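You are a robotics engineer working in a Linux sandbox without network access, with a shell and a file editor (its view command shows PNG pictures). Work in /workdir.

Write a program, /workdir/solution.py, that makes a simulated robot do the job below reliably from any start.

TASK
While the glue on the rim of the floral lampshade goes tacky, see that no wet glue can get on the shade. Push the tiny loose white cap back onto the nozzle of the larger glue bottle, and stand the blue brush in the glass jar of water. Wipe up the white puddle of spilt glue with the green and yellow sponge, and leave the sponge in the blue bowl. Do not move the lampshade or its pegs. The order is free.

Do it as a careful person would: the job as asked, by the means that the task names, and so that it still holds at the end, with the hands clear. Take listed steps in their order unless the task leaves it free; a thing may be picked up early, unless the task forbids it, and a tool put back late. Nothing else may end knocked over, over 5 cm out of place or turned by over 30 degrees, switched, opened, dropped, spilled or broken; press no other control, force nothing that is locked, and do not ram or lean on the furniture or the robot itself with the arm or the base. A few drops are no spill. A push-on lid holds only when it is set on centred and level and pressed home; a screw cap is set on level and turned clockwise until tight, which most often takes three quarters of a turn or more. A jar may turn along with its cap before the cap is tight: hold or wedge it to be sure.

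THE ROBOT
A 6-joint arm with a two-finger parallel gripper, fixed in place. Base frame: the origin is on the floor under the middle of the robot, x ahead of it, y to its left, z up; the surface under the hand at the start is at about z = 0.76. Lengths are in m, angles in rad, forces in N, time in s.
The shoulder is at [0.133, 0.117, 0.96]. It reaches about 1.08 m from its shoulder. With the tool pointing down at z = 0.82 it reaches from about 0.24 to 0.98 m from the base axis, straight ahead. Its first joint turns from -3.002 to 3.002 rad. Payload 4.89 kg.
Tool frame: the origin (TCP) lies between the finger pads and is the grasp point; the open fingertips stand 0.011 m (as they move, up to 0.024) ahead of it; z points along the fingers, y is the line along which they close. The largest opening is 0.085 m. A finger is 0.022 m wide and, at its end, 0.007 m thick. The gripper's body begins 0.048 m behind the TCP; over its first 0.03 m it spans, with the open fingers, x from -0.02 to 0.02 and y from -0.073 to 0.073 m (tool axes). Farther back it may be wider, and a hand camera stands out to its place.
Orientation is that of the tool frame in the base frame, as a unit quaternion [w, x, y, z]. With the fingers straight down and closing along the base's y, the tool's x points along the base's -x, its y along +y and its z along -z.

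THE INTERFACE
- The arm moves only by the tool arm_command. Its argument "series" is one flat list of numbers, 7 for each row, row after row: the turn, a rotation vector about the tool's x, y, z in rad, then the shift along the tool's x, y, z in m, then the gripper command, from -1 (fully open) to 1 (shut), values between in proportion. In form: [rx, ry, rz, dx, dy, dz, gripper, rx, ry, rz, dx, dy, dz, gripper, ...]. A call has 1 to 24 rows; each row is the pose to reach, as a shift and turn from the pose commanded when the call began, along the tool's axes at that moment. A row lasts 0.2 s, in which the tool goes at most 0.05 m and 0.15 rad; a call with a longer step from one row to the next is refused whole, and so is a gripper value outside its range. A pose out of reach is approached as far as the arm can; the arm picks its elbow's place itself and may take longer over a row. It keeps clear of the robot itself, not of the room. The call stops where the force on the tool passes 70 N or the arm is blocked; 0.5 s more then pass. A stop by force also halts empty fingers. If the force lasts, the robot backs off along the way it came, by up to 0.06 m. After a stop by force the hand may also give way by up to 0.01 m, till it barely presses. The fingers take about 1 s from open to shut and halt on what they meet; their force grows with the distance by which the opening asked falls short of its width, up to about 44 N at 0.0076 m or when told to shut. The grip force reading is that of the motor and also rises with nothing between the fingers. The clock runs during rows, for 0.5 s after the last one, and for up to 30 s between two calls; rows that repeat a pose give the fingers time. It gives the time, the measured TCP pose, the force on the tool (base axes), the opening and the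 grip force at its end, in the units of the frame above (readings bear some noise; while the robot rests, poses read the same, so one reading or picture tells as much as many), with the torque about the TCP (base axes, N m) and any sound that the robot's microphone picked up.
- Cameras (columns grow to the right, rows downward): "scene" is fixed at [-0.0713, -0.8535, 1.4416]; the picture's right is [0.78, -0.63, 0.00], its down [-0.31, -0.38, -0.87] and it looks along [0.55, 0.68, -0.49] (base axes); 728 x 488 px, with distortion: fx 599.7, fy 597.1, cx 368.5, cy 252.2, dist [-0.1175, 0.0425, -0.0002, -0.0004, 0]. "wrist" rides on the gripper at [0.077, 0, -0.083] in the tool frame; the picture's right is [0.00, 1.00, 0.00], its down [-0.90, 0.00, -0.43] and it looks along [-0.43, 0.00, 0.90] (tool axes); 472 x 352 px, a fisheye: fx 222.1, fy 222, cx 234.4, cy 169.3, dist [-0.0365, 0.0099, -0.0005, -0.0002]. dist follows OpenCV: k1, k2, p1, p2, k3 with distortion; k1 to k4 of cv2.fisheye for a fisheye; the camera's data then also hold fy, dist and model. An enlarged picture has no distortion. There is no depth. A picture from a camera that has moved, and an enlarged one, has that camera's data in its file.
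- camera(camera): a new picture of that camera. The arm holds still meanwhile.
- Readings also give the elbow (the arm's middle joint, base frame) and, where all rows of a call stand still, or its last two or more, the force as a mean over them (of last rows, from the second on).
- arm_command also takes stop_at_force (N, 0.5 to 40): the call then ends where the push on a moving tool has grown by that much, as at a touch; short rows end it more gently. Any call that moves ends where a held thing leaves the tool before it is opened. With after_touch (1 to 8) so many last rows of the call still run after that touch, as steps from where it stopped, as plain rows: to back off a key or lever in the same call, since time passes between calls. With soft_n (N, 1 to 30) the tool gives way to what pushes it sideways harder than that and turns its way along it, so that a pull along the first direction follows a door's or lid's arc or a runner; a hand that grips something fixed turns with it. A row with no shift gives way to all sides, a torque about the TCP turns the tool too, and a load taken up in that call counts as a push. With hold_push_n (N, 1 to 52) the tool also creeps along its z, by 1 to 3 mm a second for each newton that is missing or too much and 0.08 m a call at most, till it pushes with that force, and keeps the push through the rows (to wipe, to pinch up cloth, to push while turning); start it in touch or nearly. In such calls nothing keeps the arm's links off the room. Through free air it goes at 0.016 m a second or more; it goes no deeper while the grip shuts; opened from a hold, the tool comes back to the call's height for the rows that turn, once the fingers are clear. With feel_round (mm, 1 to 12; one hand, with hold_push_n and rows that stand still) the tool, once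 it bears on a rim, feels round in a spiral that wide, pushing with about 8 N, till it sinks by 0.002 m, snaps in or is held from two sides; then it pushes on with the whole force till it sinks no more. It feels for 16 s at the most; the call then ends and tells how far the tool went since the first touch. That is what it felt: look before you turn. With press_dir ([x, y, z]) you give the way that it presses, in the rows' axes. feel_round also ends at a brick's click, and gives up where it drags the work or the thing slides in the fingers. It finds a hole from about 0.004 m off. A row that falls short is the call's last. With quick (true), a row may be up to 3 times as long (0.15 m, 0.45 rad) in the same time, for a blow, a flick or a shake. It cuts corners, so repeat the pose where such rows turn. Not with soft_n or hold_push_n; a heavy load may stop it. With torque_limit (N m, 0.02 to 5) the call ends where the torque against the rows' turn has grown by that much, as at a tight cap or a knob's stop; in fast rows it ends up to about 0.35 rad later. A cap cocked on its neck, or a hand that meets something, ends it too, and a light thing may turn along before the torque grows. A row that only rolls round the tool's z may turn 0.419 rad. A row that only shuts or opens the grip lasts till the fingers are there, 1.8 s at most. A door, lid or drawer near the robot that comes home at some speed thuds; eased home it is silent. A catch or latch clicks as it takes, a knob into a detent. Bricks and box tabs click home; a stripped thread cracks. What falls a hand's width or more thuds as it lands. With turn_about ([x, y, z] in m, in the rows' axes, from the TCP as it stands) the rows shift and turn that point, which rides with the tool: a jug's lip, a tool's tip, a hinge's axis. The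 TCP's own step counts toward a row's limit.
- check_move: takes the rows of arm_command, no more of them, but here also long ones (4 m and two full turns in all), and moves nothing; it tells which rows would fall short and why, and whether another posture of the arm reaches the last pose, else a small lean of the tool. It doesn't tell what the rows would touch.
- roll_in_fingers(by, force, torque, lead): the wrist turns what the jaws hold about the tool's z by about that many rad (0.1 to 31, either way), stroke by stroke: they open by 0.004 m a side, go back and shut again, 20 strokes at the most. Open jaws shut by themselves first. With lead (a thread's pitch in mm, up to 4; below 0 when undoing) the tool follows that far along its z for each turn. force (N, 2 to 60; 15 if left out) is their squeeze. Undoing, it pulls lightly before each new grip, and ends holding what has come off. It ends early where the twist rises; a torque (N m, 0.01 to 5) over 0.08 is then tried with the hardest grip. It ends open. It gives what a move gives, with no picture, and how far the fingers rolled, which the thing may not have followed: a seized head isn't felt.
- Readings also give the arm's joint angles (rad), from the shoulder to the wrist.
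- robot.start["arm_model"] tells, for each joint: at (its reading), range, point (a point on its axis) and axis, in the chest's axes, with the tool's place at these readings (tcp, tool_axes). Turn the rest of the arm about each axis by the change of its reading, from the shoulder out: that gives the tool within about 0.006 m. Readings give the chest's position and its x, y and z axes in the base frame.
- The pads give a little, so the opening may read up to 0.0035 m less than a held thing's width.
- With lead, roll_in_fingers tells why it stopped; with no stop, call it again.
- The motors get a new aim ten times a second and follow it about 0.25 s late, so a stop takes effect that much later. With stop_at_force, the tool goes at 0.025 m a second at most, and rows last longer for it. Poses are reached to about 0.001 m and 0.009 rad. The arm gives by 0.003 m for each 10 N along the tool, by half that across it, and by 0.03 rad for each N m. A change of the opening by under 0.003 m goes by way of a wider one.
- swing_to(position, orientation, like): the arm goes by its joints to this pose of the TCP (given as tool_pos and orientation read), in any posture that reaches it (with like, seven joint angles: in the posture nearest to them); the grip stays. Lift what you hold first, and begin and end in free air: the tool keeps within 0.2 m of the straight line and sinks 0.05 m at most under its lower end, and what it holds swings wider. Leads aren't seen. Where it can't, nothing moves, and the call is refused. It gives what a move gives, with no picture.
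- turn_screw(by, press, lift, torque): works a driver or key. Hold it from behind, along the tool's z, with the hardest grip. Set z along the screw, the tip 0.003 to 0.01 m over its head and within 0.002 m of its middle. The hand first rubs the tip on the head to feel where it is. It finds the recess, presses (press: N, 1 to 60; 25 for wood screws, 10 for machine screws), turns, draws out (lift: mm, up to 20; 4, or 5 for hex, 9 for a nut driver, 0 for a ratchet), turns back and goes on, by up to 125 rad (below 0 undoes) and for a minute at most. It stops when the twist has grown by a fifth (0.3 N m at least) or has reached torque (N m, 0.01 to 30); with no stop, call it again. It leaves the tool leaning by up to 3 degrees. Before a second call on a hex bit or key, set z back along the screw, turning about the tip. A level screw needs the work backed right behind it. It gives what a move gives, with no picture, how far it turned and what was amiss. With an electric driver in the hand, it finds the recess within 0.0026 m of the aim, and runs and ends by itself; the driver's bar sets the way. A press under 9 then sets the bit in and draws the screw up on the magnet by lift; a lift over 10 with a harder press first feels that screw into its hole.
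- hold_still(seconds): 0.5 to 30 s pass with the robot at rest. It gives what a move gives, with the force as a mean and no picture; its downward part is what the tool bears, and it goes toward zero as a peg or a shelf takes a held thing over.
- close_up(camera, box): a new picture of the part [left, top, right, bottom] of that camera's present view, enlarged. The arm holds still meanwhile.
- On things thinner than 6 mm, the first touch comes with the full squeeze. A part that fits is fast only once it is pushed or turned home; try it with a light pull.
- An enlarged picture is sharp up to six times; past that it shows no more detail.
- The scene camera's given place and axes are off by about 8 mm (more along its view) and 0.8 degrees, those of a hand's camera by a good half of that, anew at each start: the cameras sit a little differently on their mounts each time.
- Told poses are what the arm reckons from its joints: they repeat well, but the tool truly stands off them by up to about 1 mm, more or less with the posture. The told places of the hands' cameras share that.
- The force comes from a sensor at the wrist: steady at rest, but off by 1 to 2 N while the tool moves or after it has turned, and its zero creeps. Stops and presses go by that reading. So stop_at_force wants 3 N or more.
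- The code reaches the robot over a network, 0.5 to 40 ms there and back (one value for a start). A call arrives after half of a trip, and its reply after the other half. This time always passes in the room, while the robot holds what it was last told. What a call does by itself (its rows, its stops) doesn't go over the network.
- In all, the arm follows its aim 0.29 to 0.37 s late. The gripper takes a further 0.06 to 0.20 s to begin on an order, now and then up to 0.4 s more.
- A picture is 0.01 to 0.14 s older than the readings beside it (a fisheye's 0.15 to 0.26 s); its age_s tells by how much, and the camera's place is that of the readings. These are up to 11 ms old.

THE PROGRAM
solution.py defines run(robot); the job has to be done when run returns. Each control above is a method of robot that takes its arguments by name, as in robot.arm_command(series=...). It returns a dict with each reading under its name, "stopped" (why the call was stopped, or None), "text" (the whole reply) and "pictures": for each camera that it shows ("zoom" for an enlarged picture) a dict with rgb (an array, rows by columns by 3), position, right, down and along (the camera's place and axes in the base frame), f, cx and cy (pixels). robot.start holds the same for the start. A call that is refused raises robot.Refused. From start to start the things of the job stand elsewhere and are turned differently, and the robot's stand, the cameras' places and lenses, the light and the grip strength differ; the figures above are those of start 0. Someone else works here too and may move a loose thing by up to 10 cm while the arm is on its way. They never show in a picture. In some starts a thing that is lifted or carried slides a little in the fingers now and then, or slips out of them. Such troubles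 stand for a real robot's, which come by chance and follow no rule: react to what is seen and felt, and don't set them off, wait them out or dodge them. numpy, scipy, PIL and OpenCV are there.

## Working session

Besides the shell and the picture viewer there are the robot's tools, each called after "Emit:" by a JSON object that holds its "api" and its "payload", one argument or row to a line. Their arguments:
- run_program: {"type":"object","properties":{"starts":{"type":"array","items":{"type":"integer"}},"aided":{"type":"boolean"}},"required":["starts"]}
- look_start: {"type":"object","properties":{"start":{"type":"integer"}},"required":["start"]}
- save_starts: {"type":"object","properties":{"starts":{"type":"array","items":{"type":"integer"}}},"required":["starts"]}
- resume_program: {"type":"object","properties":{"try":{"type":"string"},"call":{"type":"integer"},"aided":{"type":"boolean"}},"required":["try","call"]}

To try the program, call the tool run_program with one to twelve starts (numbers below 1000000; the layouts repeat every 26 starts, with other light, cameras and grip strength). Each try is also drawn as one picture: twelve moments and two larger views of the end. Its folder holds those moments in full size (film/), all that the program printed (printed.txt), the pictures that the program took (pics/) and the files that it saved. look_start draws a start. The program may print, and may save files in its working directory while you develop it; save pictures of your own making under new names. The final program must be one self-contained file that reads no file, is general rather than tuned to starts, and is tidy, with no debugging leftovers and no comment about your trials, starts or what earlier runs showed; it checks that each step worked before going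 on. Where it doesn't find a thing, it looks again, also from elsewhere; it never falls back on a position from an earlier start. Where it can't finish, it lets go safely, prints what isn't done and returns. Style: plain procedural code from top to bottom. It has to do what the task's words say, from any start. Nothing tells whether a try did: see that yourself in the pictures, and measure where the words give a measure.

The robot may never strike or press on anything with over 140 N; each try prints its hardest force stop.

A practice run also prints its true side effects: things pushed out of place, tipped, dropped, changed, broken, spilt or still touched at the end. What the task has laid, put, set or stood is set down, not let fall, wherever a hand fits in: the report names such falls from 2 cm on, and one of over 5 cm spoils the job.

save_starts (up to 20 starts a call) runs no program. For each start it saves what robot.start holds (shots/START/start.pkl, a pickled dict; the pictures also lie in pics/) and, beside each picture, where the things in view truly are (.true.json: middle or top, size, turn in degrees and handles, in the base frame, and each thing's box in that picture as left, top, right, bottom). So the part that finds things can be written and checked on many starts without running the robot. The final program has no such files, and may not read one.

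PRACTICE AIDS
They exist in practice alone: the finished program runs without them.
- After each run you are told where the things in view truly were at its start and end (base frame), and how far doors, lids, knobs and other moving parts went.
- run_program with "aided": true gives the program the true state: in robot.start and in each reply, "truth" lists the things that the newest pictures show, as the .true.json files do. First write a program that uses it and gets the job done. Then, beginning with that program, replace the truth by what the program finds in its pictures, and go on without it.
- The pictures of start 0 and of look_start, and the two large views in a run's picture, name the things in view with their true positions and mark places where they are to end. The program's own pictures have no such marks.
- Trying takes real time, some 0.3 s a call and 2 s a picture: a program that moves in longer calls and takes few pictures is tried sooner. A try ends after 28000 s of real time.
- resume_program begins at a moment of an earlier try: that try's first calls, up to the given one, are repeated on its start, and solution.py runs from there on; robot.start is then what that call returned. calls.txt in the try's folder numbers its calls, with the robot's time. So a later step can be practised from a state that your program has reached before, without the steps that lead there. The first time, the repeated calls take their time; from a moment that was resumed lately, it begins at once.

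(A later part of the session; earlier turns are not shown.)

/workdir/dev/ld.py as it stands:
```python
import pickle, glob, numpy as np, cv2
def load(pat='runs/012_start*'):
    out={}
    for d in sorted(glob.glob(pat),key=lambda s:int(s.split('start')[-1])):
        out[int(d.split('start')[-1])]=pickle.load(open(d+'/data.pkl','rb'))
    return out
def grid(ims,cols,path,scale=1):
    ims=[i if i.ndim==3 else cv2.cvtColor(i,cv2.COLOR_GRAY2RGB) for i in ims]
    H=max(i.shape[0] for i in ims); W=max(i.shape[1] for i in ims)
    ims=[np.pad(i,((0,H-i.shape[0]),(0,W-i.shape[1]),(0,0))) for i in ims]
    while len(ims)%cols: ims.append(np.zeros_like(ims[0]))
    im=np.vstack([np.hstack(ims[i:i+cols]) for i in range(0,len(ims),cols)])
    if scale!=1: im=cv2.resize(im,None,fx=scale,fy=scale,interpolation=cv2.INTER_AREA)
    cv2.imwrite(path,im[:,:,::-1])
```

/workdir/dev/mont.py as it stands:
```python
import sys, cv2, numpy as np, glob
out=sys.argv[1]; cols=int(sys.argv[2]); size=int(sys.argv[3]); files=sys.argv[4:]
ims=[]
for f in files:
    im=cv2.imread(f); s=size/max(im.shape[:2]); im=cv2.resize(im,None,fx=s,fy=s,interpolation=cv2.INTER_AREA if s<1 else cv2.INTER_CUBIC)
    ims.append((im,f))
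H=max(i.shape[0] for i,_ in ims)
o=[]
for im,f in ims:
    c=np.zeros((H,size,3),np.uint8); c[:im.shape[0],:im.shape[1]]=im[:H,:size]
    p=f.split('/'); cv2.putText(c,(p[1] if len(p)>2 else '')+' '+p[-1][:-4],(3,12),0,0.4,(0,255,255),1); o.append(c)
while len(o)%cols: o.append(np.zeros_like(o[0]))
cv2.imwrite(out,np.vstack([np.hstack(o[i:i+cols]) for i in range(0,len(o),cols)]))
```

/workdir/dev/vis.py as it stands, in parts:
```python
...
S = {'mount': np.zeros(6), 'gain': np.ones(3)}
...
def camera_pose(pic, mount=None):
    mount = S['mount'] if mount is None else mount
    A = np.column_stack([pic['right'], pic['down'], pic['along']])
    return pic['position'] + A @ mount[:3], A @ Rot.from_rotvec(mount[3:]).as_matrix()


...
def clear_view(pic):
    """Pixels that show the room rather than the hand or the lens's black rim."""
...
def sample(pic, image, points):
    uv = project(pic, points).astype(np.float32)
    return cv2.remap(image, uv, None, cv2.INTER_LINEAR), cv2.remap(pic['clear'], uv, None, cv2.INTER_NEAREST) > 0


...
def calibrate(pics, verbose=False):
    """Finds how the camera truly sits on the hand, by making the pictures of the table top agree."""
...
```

View /workdir/start0/pics/000_scene.png

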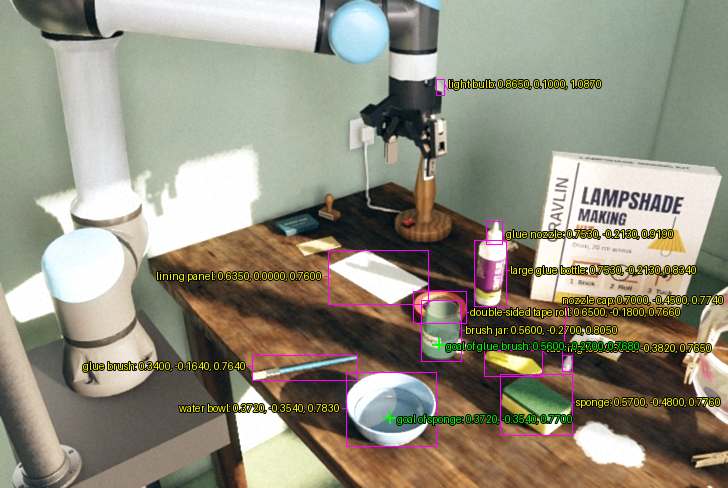

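View /workdir/dev/m.png

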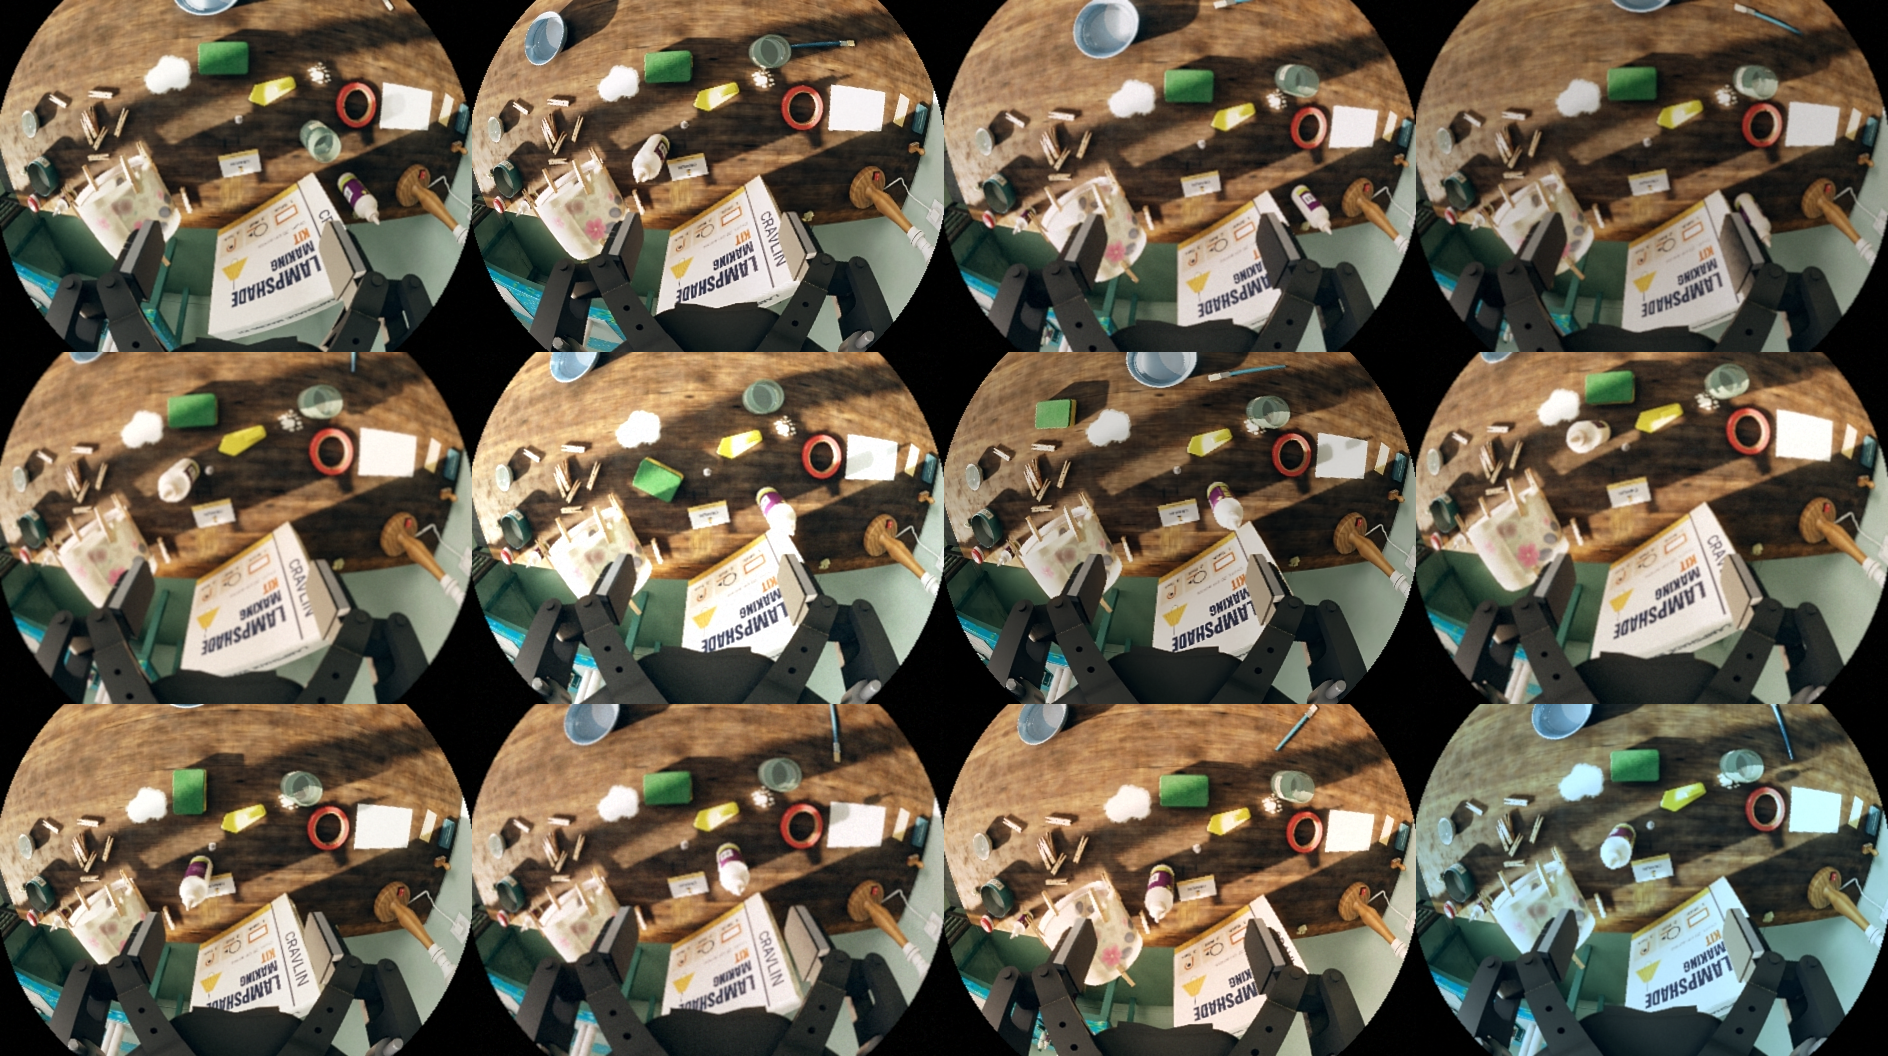

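```bash
cd /workdir; cat dev/layouts.txt | head -40; python3 -c "
import sys; sys.path.insert(0,'dev')
from ld import *
D=load('runs/012_start1')
for k,t in D[1]['truth'].items(): print(k,{a:b for a,b in t.items() if a not in('name','box')})
print(D[1]['pics'][0].keys()); print(D[1]['start'].keys()); print(D[1]['start']['arm_model'])
"
```

```text
0 [0.5689, -0.1587, 1.0829] [0.0, 0.0, 1.0, 0.0] [-0.0713 -0.8535  1.4416] (488, 728, 3) (352, 472, 3) [-0.0001, 0.0001, 0.9598]
     glue nozzle {'centre': [0.753, -0.213, 0.919], 'size': [0.028, 0.03, 0.043], 'yaw': -1.0, 'tilt': 0, 'foot_top_z': [0.898, 0.941]}
     large glue bottle {'centre': [0.753, -0.213, 0.834], 'size': [0.052, 0.052, 0.149], 'yaw': -1.0, 'tilt': 0, 'foot_top_z': [0.76, 0.909]}
     nozzle cap {'centre': [0.7, -0.45, 0.774], 'size': [0.015, 0.015, 0.029], 'yaw': -90.0, 'tilt': 0, 'foot_top_z': [0.76, 0.789]}
     glue brush {'centre': [0.34, -0.164, 0.764], 'size': [0.185, 0.014, 0.008], 'yaw': 158.0, 'tilt': 0, 'foot_top_z': [0.759, 0.769]}
     brush jar {'centre': [0.56, -0.27, 0.805], 'size': [0.066, 0.066, 0.09], 'yaw': -90.0, 'tilt': 0, 'foot_top_z': [0.76, 0.85]}
     sponge {'centre': [0.57, -0.48, 0.776], 'top_z': 0.792}
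     water bowl {'centre': [0.372, -0.354, 0.783], 'size': [0.136, 0.133, 0.046], 'yaw': -10.0, 'tilt': 0, 'foot_top_z': [0.76, 0.806]}
     ['double-sided tape roll', 'lining panel', 'tucking tool', 'light bulb', 'shade ring']
1 [0.569, -0.2545, 1.1219] [0.0, 0.0, 1.0, -0.001] [0.9835 0.0272 1.6739] (488, 728, 3) (352, 472, 3) [0.0, -0.0001, 0.9599]
     glue nozzle {'centre': [0.851, -0.166, 0.919], 'size': [0.028, 0.03, 0.043], 'yaw': -106.0, 'tilt': 0, 'foot_top_z': [0.898, 0.941]}
     large glue bottle {'centre': [0.851, -0.166, 0.834], 'size': [0.052, 0.052, 0.149], 'yaw': -106.0, 'tilt': 0, 'foot_top_z': [0.76, 0.909]}
     nozzle cap {'centre': [0.7, -0.45, 0.774], 'size': [0.015, 0.015, 0.029], 'yaw': -90.0, 'tilt': 0, 'foot_top_z': [0.76, 0.789]}
     glue brush {'centre': [0.323, -0.152, 0.764], 'size': [0.185, 0.014, 0.008], 'yaw': 49.0, 'tilt': 0, 'foot_top_z': [0.759, 0.769]}
     brush jar {'centre': [0.729, -0.282, 0.805], 'size': [0.066, 0.066, 0.09], 'yaw': -92.0, 'tilt': 0, 'foot_top_z': [0.76, 0.85]}
     sponge {'centre': [0.57, -0.48, 0.776], 'top_z': 0.792}
     water bowl {'centre': [0.415, -0.51, 0.783], 'size': [0.136, 0.133, 0.046], 'yaw': -75.0, 'tilt': 0, 'foot_top_z': [0.76, 0.806]}
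     ['double-sided tape roll', 'tucking tool', 'kit box lid', 'lampshade kit box', 'lining panel']
2 [0.4995, -0.2374, 1.1053] [-0.001, 0.0, 1.0, -0.001] [ 0.9239 -0.9658  1.5465] (488, 728, 3) (352, 472, 3) [0.0001, 0.0001, 0.9598]
     glue nozzle {'centre': [0.773, -0.401, 0.919], 'size': [0.028, 0.03, 0.043], 'yaw': -167.0, 'tilt': 0, 'foot_top_z': [0.898, 0.941]}
     large glue bottle {'centre': [0.773, -0.401, 0.834], 'size': [0.052, 0.052, 0.149], 'yaw': -167.0, 'tilt': 0, 'foot_top_z': [0.76, 0.909]}
     nozzle cap None
     glue brush {'centre': [0.44, -0.155, 0.764], 'size': [0.185, 0.014, 0.008], 'yaw': 5.0, 'tilt': 0, 'foot_top_z': [0.759, 0.769]}
     brush jar {'centre': [0.587, -0.31, 0.805], 'size': [0.066, 0.066, 0.09], 'yaw': 124.0, 'tilt': 0, 'foot_top_z': [0.76, 0.85]}
     sponge {'centre': [0.62, -0.53, 0.776], 'top_z': 0.792}
     water bowl {'centre': [0.436, -0.693, 0.783], 'size': [0.136, 0.133, 0.046], 'yaw': 19.0, 'tilt': 0, 'foot_top_z': [0.76, 0.806]}
     ['double-sided tape roll', 'tucking tool', 'lining panel']
3 [0.4478, -0.1264, 1.0896] [-0.001, 0.001, 1.0, 0.0] [ 0.6419 -1.066   1.5838] (488, 728, 3) (352, 472, 3) [0.0, 0.0, 0.9601]
     glue nozzle {'centre': [0.789, -0.344, 0.919], 'size': [0.028, 0.03, 0.043], 'yaw': 1.0, 'tilt': 0, 'foot_top_z': [0.898, 0.941]}
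     large glue bottle None
     nozzle cap None
     glue brush {'centre': [0.307, -0.224, 0.764], 'size': [0.185, 0.014, 0.008], 'yaw': -83.0, 'tilt': 0, 'foot_top_z': [0.759, 0.769]}
     brush jar {'centre': [0.536, -0.279, 0.805], 'size': [0.066, 0.066, 0.09], 'yaw': 154.0, 'tilt': 0, 'foot_top_z': [0.76, 0.85]}
     sponge {'centre': [0.57, -0.48, 0.776], 'top_z': 0.792}
     water bowl {'centre': [0.39, -0.634, 0.783], 'size': [0.136, 0.133, 0.046], 'yaw': 124.0, 'tilt': 0, 'foot_top_z': [0.76, 0.806]}
     ['double-sided tape roll', 'lining panel', 'tucking tool']
4 [0.5587, -0.0457, 1.0727] [0.0, 0.0, 1.0, 0.0] [ 0.0215 -0.8791  1.6759] (488, 728, 3) (352, 472, 3) [0.0001, 0.0001, 0.9601]
     glue nozzle {'centre': [0.747, -0.562, 0.919], 'size': [0.028, 0.03, 0.043], 'yaw': 96.0, 'tilt': 0, 'foot_top_z': [0.898, 0.941]}
     large glue bottle None
     nozzle cap None
glue nozzle {'centre': [0.851, -0.166, 0.919], 'size': [0.028, 0.03, 0.043], 'yaw': -106.0, 'tilt': 0, 'foot_top_z': [0.898, 0.941]}
glue brush {'centre': [0.323, -0.152, 0.764], 'size': [0.185, 0.014, 0.008], 'yaw': 49.0, 'tilt': 0, 'foot_top_z': [0.759, 0.769]}
brush jar {'centre': [0.729, -0.282, 0.805], 'size': [0.066, 0.066, 0.09], 'yaw': -92.0, 'tilt': 0, 'foot_top_z': [0.76, 0.85]}
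sponge {'centre': [0.57, -0.48, 0.776], 'corners': [[0.6, -0.525, 0.763], [0.6, -0.435, 0.763], [0.54, -0.435, 0.763], [0.54, -0.525, 0.789]], 'top_z': 0.792}
water bowl {'centre': [0.415, -0.51, 0.783], 'size': [0.136, 0.133, 0.046], 'yaw': -75.0, 'tilt': 0, 'foot_top_z': [0.76, 0.806]}
clothes peg {'centre': [0.698, -0.721, 0.765], 'size': [0.073, 0.006, 0.009], 'yaw': -31.0, 'tilt': 0, 'foot_top_z': [0.76, 0.769]}
peg lever {'centre': [0.698, -0.729, 0.765], 'moves': 'turns', 'axis': [0.0, 0.0, -1.0], 'pivot': [0.694, -0.722, 0.765], 'now': -0.0, 'shut_open': [0.0, 15.0]}
front fabric margin {'centre': [0.802, -0.72, 0.86], 'corners': [[0.845, -0.812, 0.861], [0.776, -0.623, 0.86], [0.759, -0.63, 0.847], [0.828, -0.819, 0.855]], 'top_z': 0.962, 'own_corners': [[0.784, -0.645, 0.797], [0.785, -0.649, 0.794], [0.768, -0.655, 0.793], [0.767, -0.651, 0.796]], 'lies_open': 0.37}
nozzle cap {'centre': [0.7, -0.45, 0.774], 'size': [0.015, 0.015, 0.029], 'yaw': -90.0, 'tilt': 0, 'foot_top_z': [0.76, 0.789]}
floral lampshade {'centre': [0.865, -0.698, 0.861], 'size': [0.203, 0.203, 0.114], 'yaw': -70.0, 'tilt': 90, 'foot_top_z': [0.76, 0.963]}
tucking tool {'centre': [0.636, -0.382, 0.765], 'size': [0.103, 0.047, 0.011], 'yaw': -65.0, 'tilt': 0, 'foot_top_z': [0.76, 0.771]}
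kit box lid {'centre': [0.922, -0.389, 0.914], 'handles': [[1.011, -0.503, 0.915]], 'moves': 'turns', 'axis': [0.0, 0.0, -1.0], 'pivot': [0.827, -0.268, 0.76], 'now': 0.0, 'shut_open': [0.0, 170.0]}
lampshade kit box {'centre': [0.937, -0.371, 0.914], 'size': [0.298, 0.044, 0.308], 'yaw': -52.0, 'tilt': 0, 'foot_top_z': [0.76, 1.068]}
business card {'centre': [0.805, -0.446, 0.76], 'size': [0.09, 0.055, 0.0], 'yaw': -77.0, 'tilt': 0, 'foot_top_z': [0.76, 0.76]}
large glue bottle {'centre': [0.851, -0.166, 0.834], 'size': [0.052, 0.052, 0.149], 'yaw': -106.0, 'tilt': 0, 'foot_top_z': [0.76, 0.909]}
light bulb {'centre': [0.865, 0.1, 1.087], 'size': [0.056, 0.056, 0.103], 'yaw': -90.0, 'tilt': 0, 'foot_top_z': [1.035, 1.139]}
shade ring {'centre': [0.865, 0.1, 1.03], 'size': [0.042, 0.042, 0.011], 'yaw': -90.0, 'tilt': 0, 'foot_top_z': [1.025, 1.036]}
double-sided tape roll {'centre': [0.65, -0.18, 0.766], 'size': [0.102, 0.102, 0.012], 'yaw': -90.0, 'tilt': 0, 'foot_top_z': [0.76, 0.772]}
crumpled backing paper {'centre': [0.961, -0.1, 0.769], 'size': [0.039, 0.034, 0.018], 'yaw': -40.0, 'tilt': 0, 'foot_top_z': [0.76, 0.778]}
wooden lamp base {'centre': [0.865, 0.1, 0.909], 'size': [0.14, 0.14, 0.298], 'yaw': -90.0, 'tilt': 0, 'foot_top_z': [0.76, 1.058]}
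lamp switch {'centre': [0.815, 0.1, 0.796], 'moves': 'turns', 'axis': [0.0, 1.0, 0.0], 'pivot': [0.815, 0.1, 0.794], 'now': -11.0, 'shut_open': [-11.0, 11.0]}
lining panel {'centre': [0.635, 0.0, 0.76], 'size': [0.2, 0.115, 0.001], 'yaw': -86.0, 'tilt': 0, 'foot_top_z': [0.76, 0.761]}
dict_keys(['position', 'right', 'down', 'along', 'f', 'cx', 'cy', 'fy', 'dist', 'model', 'age_s', 'rgb', 'p', 'R'])
dict_keys(['stopped', 'text', 't', 'tool_pos', 'orientation', 'contact_force', 'wrist_torque', 'grip_width', 'gripper_force', 'joint angles', 'elbow', 'chest position', 'chest axes', 'truth', 'pictures', 'arm_model'])
{'at': [-0.70127, 0.14469, 0.0, 1.46817, 1.61391, 1.57115, -0.70127], 'range': [[-2.96706, 2.96706], [-1.65806, 1.95477], [0.0, 0.0], [0.03491, 2.86234], [-1.15192, 4.76475], [-2.96706, 2.96706], [-3.05433, 3.05433]], 'point': [[0.06, 0.0, 0.0], [0.149, 0.1054, 0.0], [0.149, 0.1054, 0.0], [0.1113, -0.0342, 0.4206], [0.4106, -0.2869, 0.4041], [0.4925, -0.1898, 0.4041], [0.569, -0.2544, 0.3042]], 'axis': [[0.0, 0.0, 1.0], [0.6452, 0.7641, 0.0], [0.0, 0.0, 0.0], [0.6452, 0.7641, 0.0], [-0.6452, -0.7641, 0.0], [-0.7641, 0.6452, -0.0011], [0.0006, -0.001, -1.0]], 'slides': [False, False, False, False, False, False, False], 'tcp': [0.5691, -0.2546, 0.1621], 'tool_axes': [[-1.0, -0.0001, -0.0006], [-0.0001, 1.0, -0.001], [0.0006, -0.001, -1.0]]}
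```

```bash
cd /workdir; cat > dev/t1.py <<'EOF'
import sys,time; sys.path.insert(0,'dev')
from ld import load, grid as sheet
from vis import *
import pickle
D=load(); ims=[]; M={}
for s,d in D.items():
    S['mount']=np.zeros(6); t=time.time()
    for p in d['pics']:
        p.update(tcp=p['p'],axes=p['R'],width=0.085); p['gray']=cv2.cvtColor(p['rgb'],cv2.COLOR_RGB2GRAY).astype(np.float32); p['clear']=clear_view(p)
    e=calibrate(d['pics']); M[s]=S['mount'].copy(); print(s,np.round(M[s]*1000,1),'res %.2f t %.1f'%(e*1000,time.time()-t))
    a=S['mount'].copy()
    for sub in ([0,2,4,6,8,10,11,12,13],[1,3,5,7,9,10,11,13,14]):
        calibrate([d['pics'][i] for i in sub]); print('     sub',np.round((S['mount']-a)*1000,1)); S['mount']=a.copy()
    S['slack']=0.003
    p=d['pics'][13]; im=p['rgb'].copy(); im[clear_view(p)==0,2]=160; ims.append(im); S['slack']=0.008
pickle.dump(M,open('dev/mounts.pkl','wb'))
sheet(ims[:6],3,'dev/m.png')
EOF
python3 dev/t1.py
```

```text
1 [ -2.7  -5.7   8.3 -13.3 -10.8  -7.6] res 0.39 t 9.2
     sub [ 0.1  0.1 -0.  -0.1  0.  -0.1]
     sub [-0.3  0.3  0.1  0.6  0.3  0.5]
4 [ -3.7  -3.1 -12.6   5.2   8.7  -4.4] res 0.34 t 7.8
     sub [ 0.   0.1 -0.  -0.2  0.1  0.2]
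     sub [-0.1  0.2  0.1  0.5 -0.1  0.1]
5 [-1.2 -1.4  1.7  2.5  0.4  2.3] res 0.38 t 9.2
     sub [-0.2  0.   0.1  0.   0.5  0.1]
     sub [ 0.1  0.1 -0.   0.1 -0.2 -0. ]
8 [ 4.2 -1.5  5.4 -4.8  6.4 -1.6] res 0.41 t 8.1
     sub [ 0.  -0.4 -0.1 -0.4  0.1  0. ]
     sub [ 0.1  0.1  0.   0.2 -0.3  0.1]
10 [  4.1   0.1   3.7 -10.1  -2.4   3.9] res 0.42 t 6.8
     sub [-0.   0.1 -0.1 -0.   0.1 -0.4]
     sub [ 0.1 -0.   0.2 -0.1 -0.1  0.2]
12 [ 1.7  3.6 -7.   0.5 -6.3 -0. ] res 0.36 t 6.2
     sub [ 0.  -0.3 -0.1 -0.4  0.3  0.2]
     sub [ 0.   0.3  0.1  0.7 -0.2 -0. ]
20 [  2.1   1.3  -7.9 -13.9   2.8   3. ] res 0.38 t 7.8
     sub [ 0.1 -0.1 -0.2 -0.3  0.2 -0. ]
     sub [-0.   0.3  0.2  0.5 -0.2  0. ]
24 [  1.7   2.1  -2.2 -11.5   4.6  -7.1] res 0.43 t 8.1
     sub [-0.2  0.2 -0.1  0.2  0.2 -0.1]
     sub [ 0.  -0.2  0.1 -0.3 -0.1  0.3]
25 [ 0.2 -1.8 -8.1 -8.2  0.7  0.5] res 0.36 t 8.1
     sub [-0.1 -0.3 -0.1 -0.6 -0.1 -0.1]
     sub [ 0.1 -0.   0.1 -0.2 -0.1  0.1]
28 [-3.1  3.  -1.4 -3.8  3.1  3.4] res 0.45 t 8.7
     sub [-0.1  0.1 -0.2 -0.   0.5  0.1]
     sub [ 0.1  0.2  0.3  0.5 -0.5  0.3]
43 [ 4.6 -1.7 -0.1  4.1  8.6  5.1] res 0.38 t 7.5
     sub [-0.3 -0.1  0.  -0.3  0.3  0.1]
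     sub [ 0.2  0.   0.1  0.  -0.5  0.3]
48 [ 0.6  2.8 -3.9  5.8 -0.8  3.2] res 0.36 t 7.0
     sub [ 0.   0.1 -0.1  0.1  0.2 -0.1]
     sub [ 0.1  0.2  0.1  0.4 -0.4  0.1]
```

View /workdir/dev/m.png

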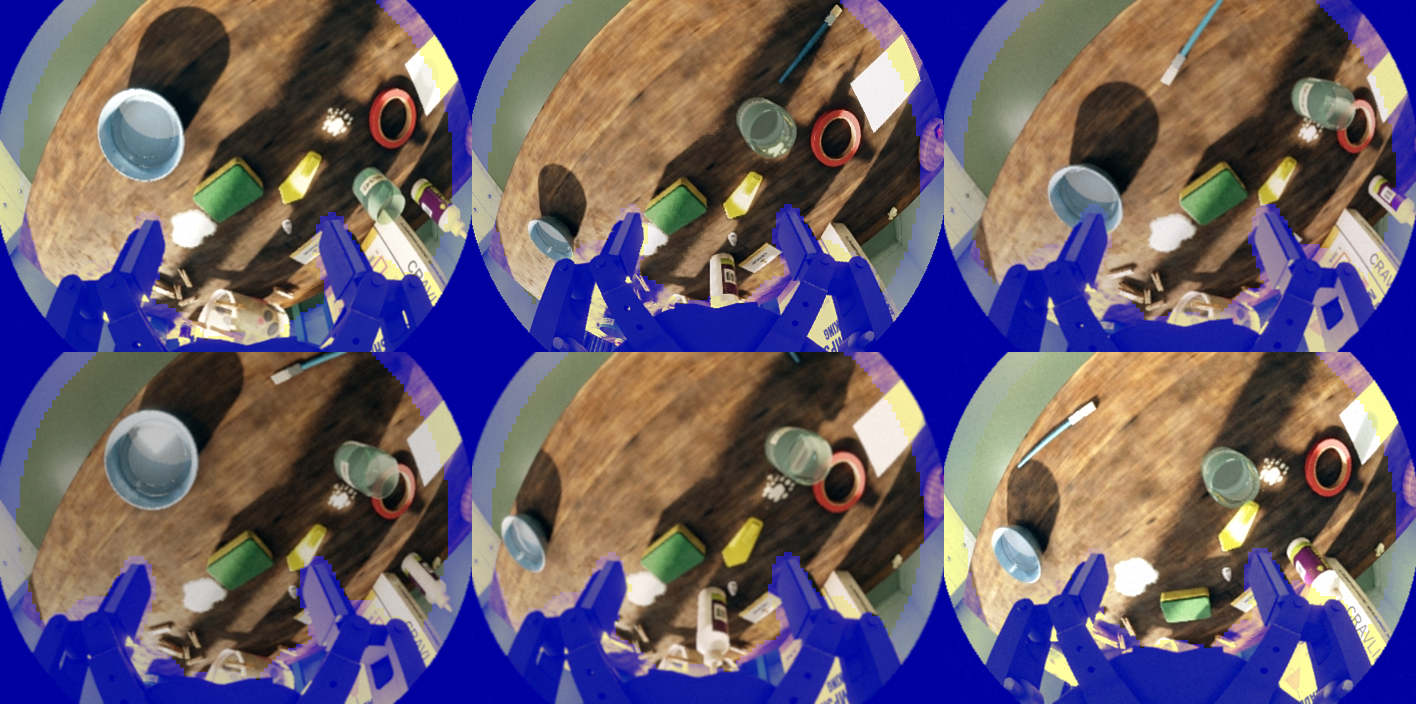

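```bash
cd /workdir; cat >> dev/ld.py <<'EOF'

def ready(pat='runs/012_start*', mounts='dev/mounts.pkl'):
    import vis, os
    M = pickle.load(open(mounts,'rb')) if os.path.exists(mounts) else {}
    for s,d in load(pat).items():
        vis.S['mount']=M.get(s,np.zeros(6)); vis.S['slack']=0.004 if s in M else 0.008
        for p in d['pics']:
            p.update(tcp=p['p'],axes=p['R'],width=p.get('width',0.085)); p['gray']=cv2.cvtColor(p['rgb'],cv2.COLOR_RGB2GRAY).astype(np.float32); p['clear']=vis.clear_view(p)
        if s not in M:
            vis.calibrate(d['pics']); M[s]=vis.S['mount'].copy(); pickle.dump(M,open(mounts,'wb')); vis.S['slack']=0.004
            for p in d['pics']: p['clear']=vis.clear_view(p)
        yield s,d
EOF
cat > dev/t2.py <<'EOF'
import sys,time; sys.path.insert(0,'dev')
from ld import ready, grid as sheet
from vis import *
def stereo(a,b):
    ea,eb=camera_pose(a)[0],camera_pose(b)[0]
    base=np.linalg.norm(eb-ea); u=(eb-ea)/base
    w=a['along']-u*(a['along']@u); w/=np.linalg.norm(w); v=np.cross(w,u)
    f=220.; n=int(min(base/0.16,1.0)*f/16+1)*16
    al,be=np.meshgrid(np.arange(-1.0-n/f,1.0,1/f),np.arange(-1.0,1.0,1/f))
    d=np.sin(al)[...,None]*u+np.cos(al)[...,None]*(np.sin(be)[...,None]*v+np.cos(be)[...,None]*w)
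    (A,oa),(B,ob)=sample(a,a['rgb'],ea+d),sample(b,b['rgb'],eb+d)
    A[~oa]=0;B[~ob]=0
    m=cv2.StereoSGBM_create(0,n,5,P1=600,P2=3000,disp12MaxDiff=1,uniquenessRatio=12,speckleWindowSize=80,speckleRange=2,mode=cv2.STEREO_SGBM_MODE_HH)
    disp=m.compute(A,B)/16.
    r,c=np.indices(disp.shape)
    ok=(disp>2)&oa&ob[r,np.clip(c-disp,0,c.max()).astype(int)]
    dist=base*np.cos(al-disp/f)/np.sin(np.maximum(disp,1)/f)
    return ea+d*dist[...,None],ok,A
ims=[];hm=[]
for s,d in ready():
    if s not in (1,8,4,48): continue
    P=d['pics']; t=time.time(); pts=[]
    for i,j in [(0,1),(1,2),(2,3),(3,4),(4,5),(5,6),(6,7),(7,8),(8,9),(9,10),(10,11),(11,6)]:
        X,ok,A=stereo(P[i],P[j]); pts.append(X[ok])
        if s==8 and i in(5,6,7,8):
            h=cv2.applyColorMap(np.clip((X[...,2]-0.72)/0.4*255,0,255).astype(np.uint8),cv2.COLORMAP_TURBO)[...,::-1].copy(); h[~ok]=0
            ims+=[A[:,-440:],h[:,-440:]]
    print(s,time.time()-t)
sheet(ims,4,'dev/m.png')
EOF
python3 dev/t2.py
```

```text
1 11.08362102508545
4 10.105319738388062
8 10.316807746887207
48 8.885350942611694
```

View /workdir/dev/m.png

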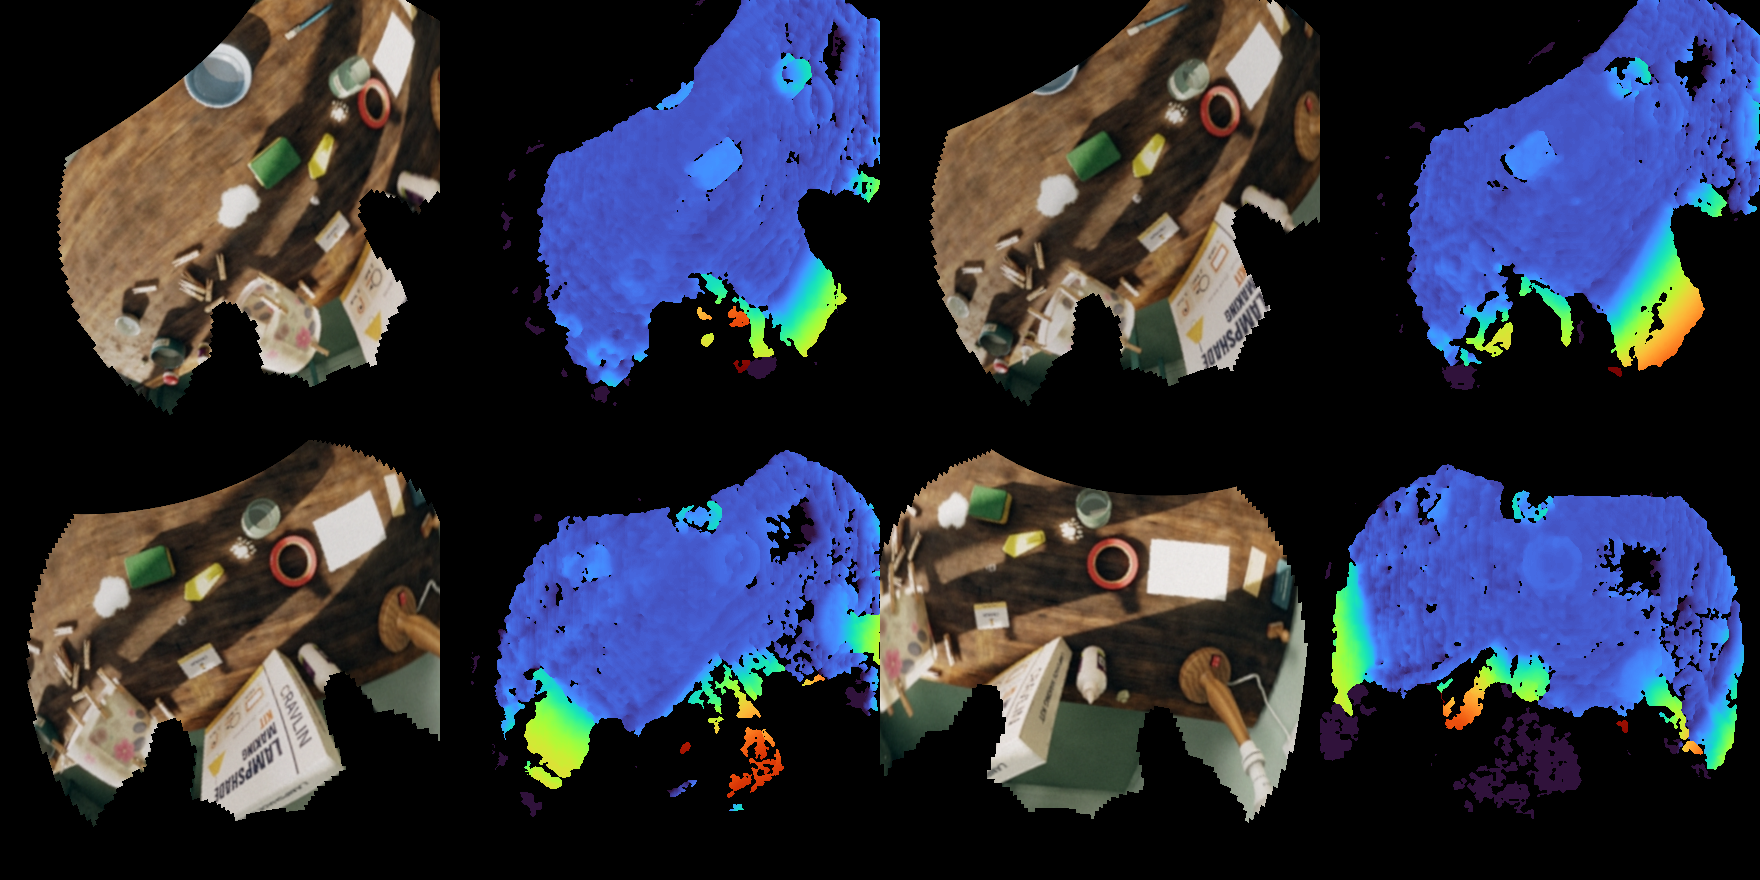

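```bash
cd /workdir; ls runs/004_start0/pics | grep png | tr '\n' ' '; python3 dev/mont.py dev/m.png 4 472 $(ls runs/004_start0/pics/*zoom*.png | head -12)
```

```text
000_scene.png 000_wrist.png 002_wrist.png 003_zoom.png 004_zoom.png 005_zoom.png 008_wrist.png 009_zoom.png 012_wrist.png 013_zoom.png 014_zoom.png 017_wrist.png 018_zoom.png 
```

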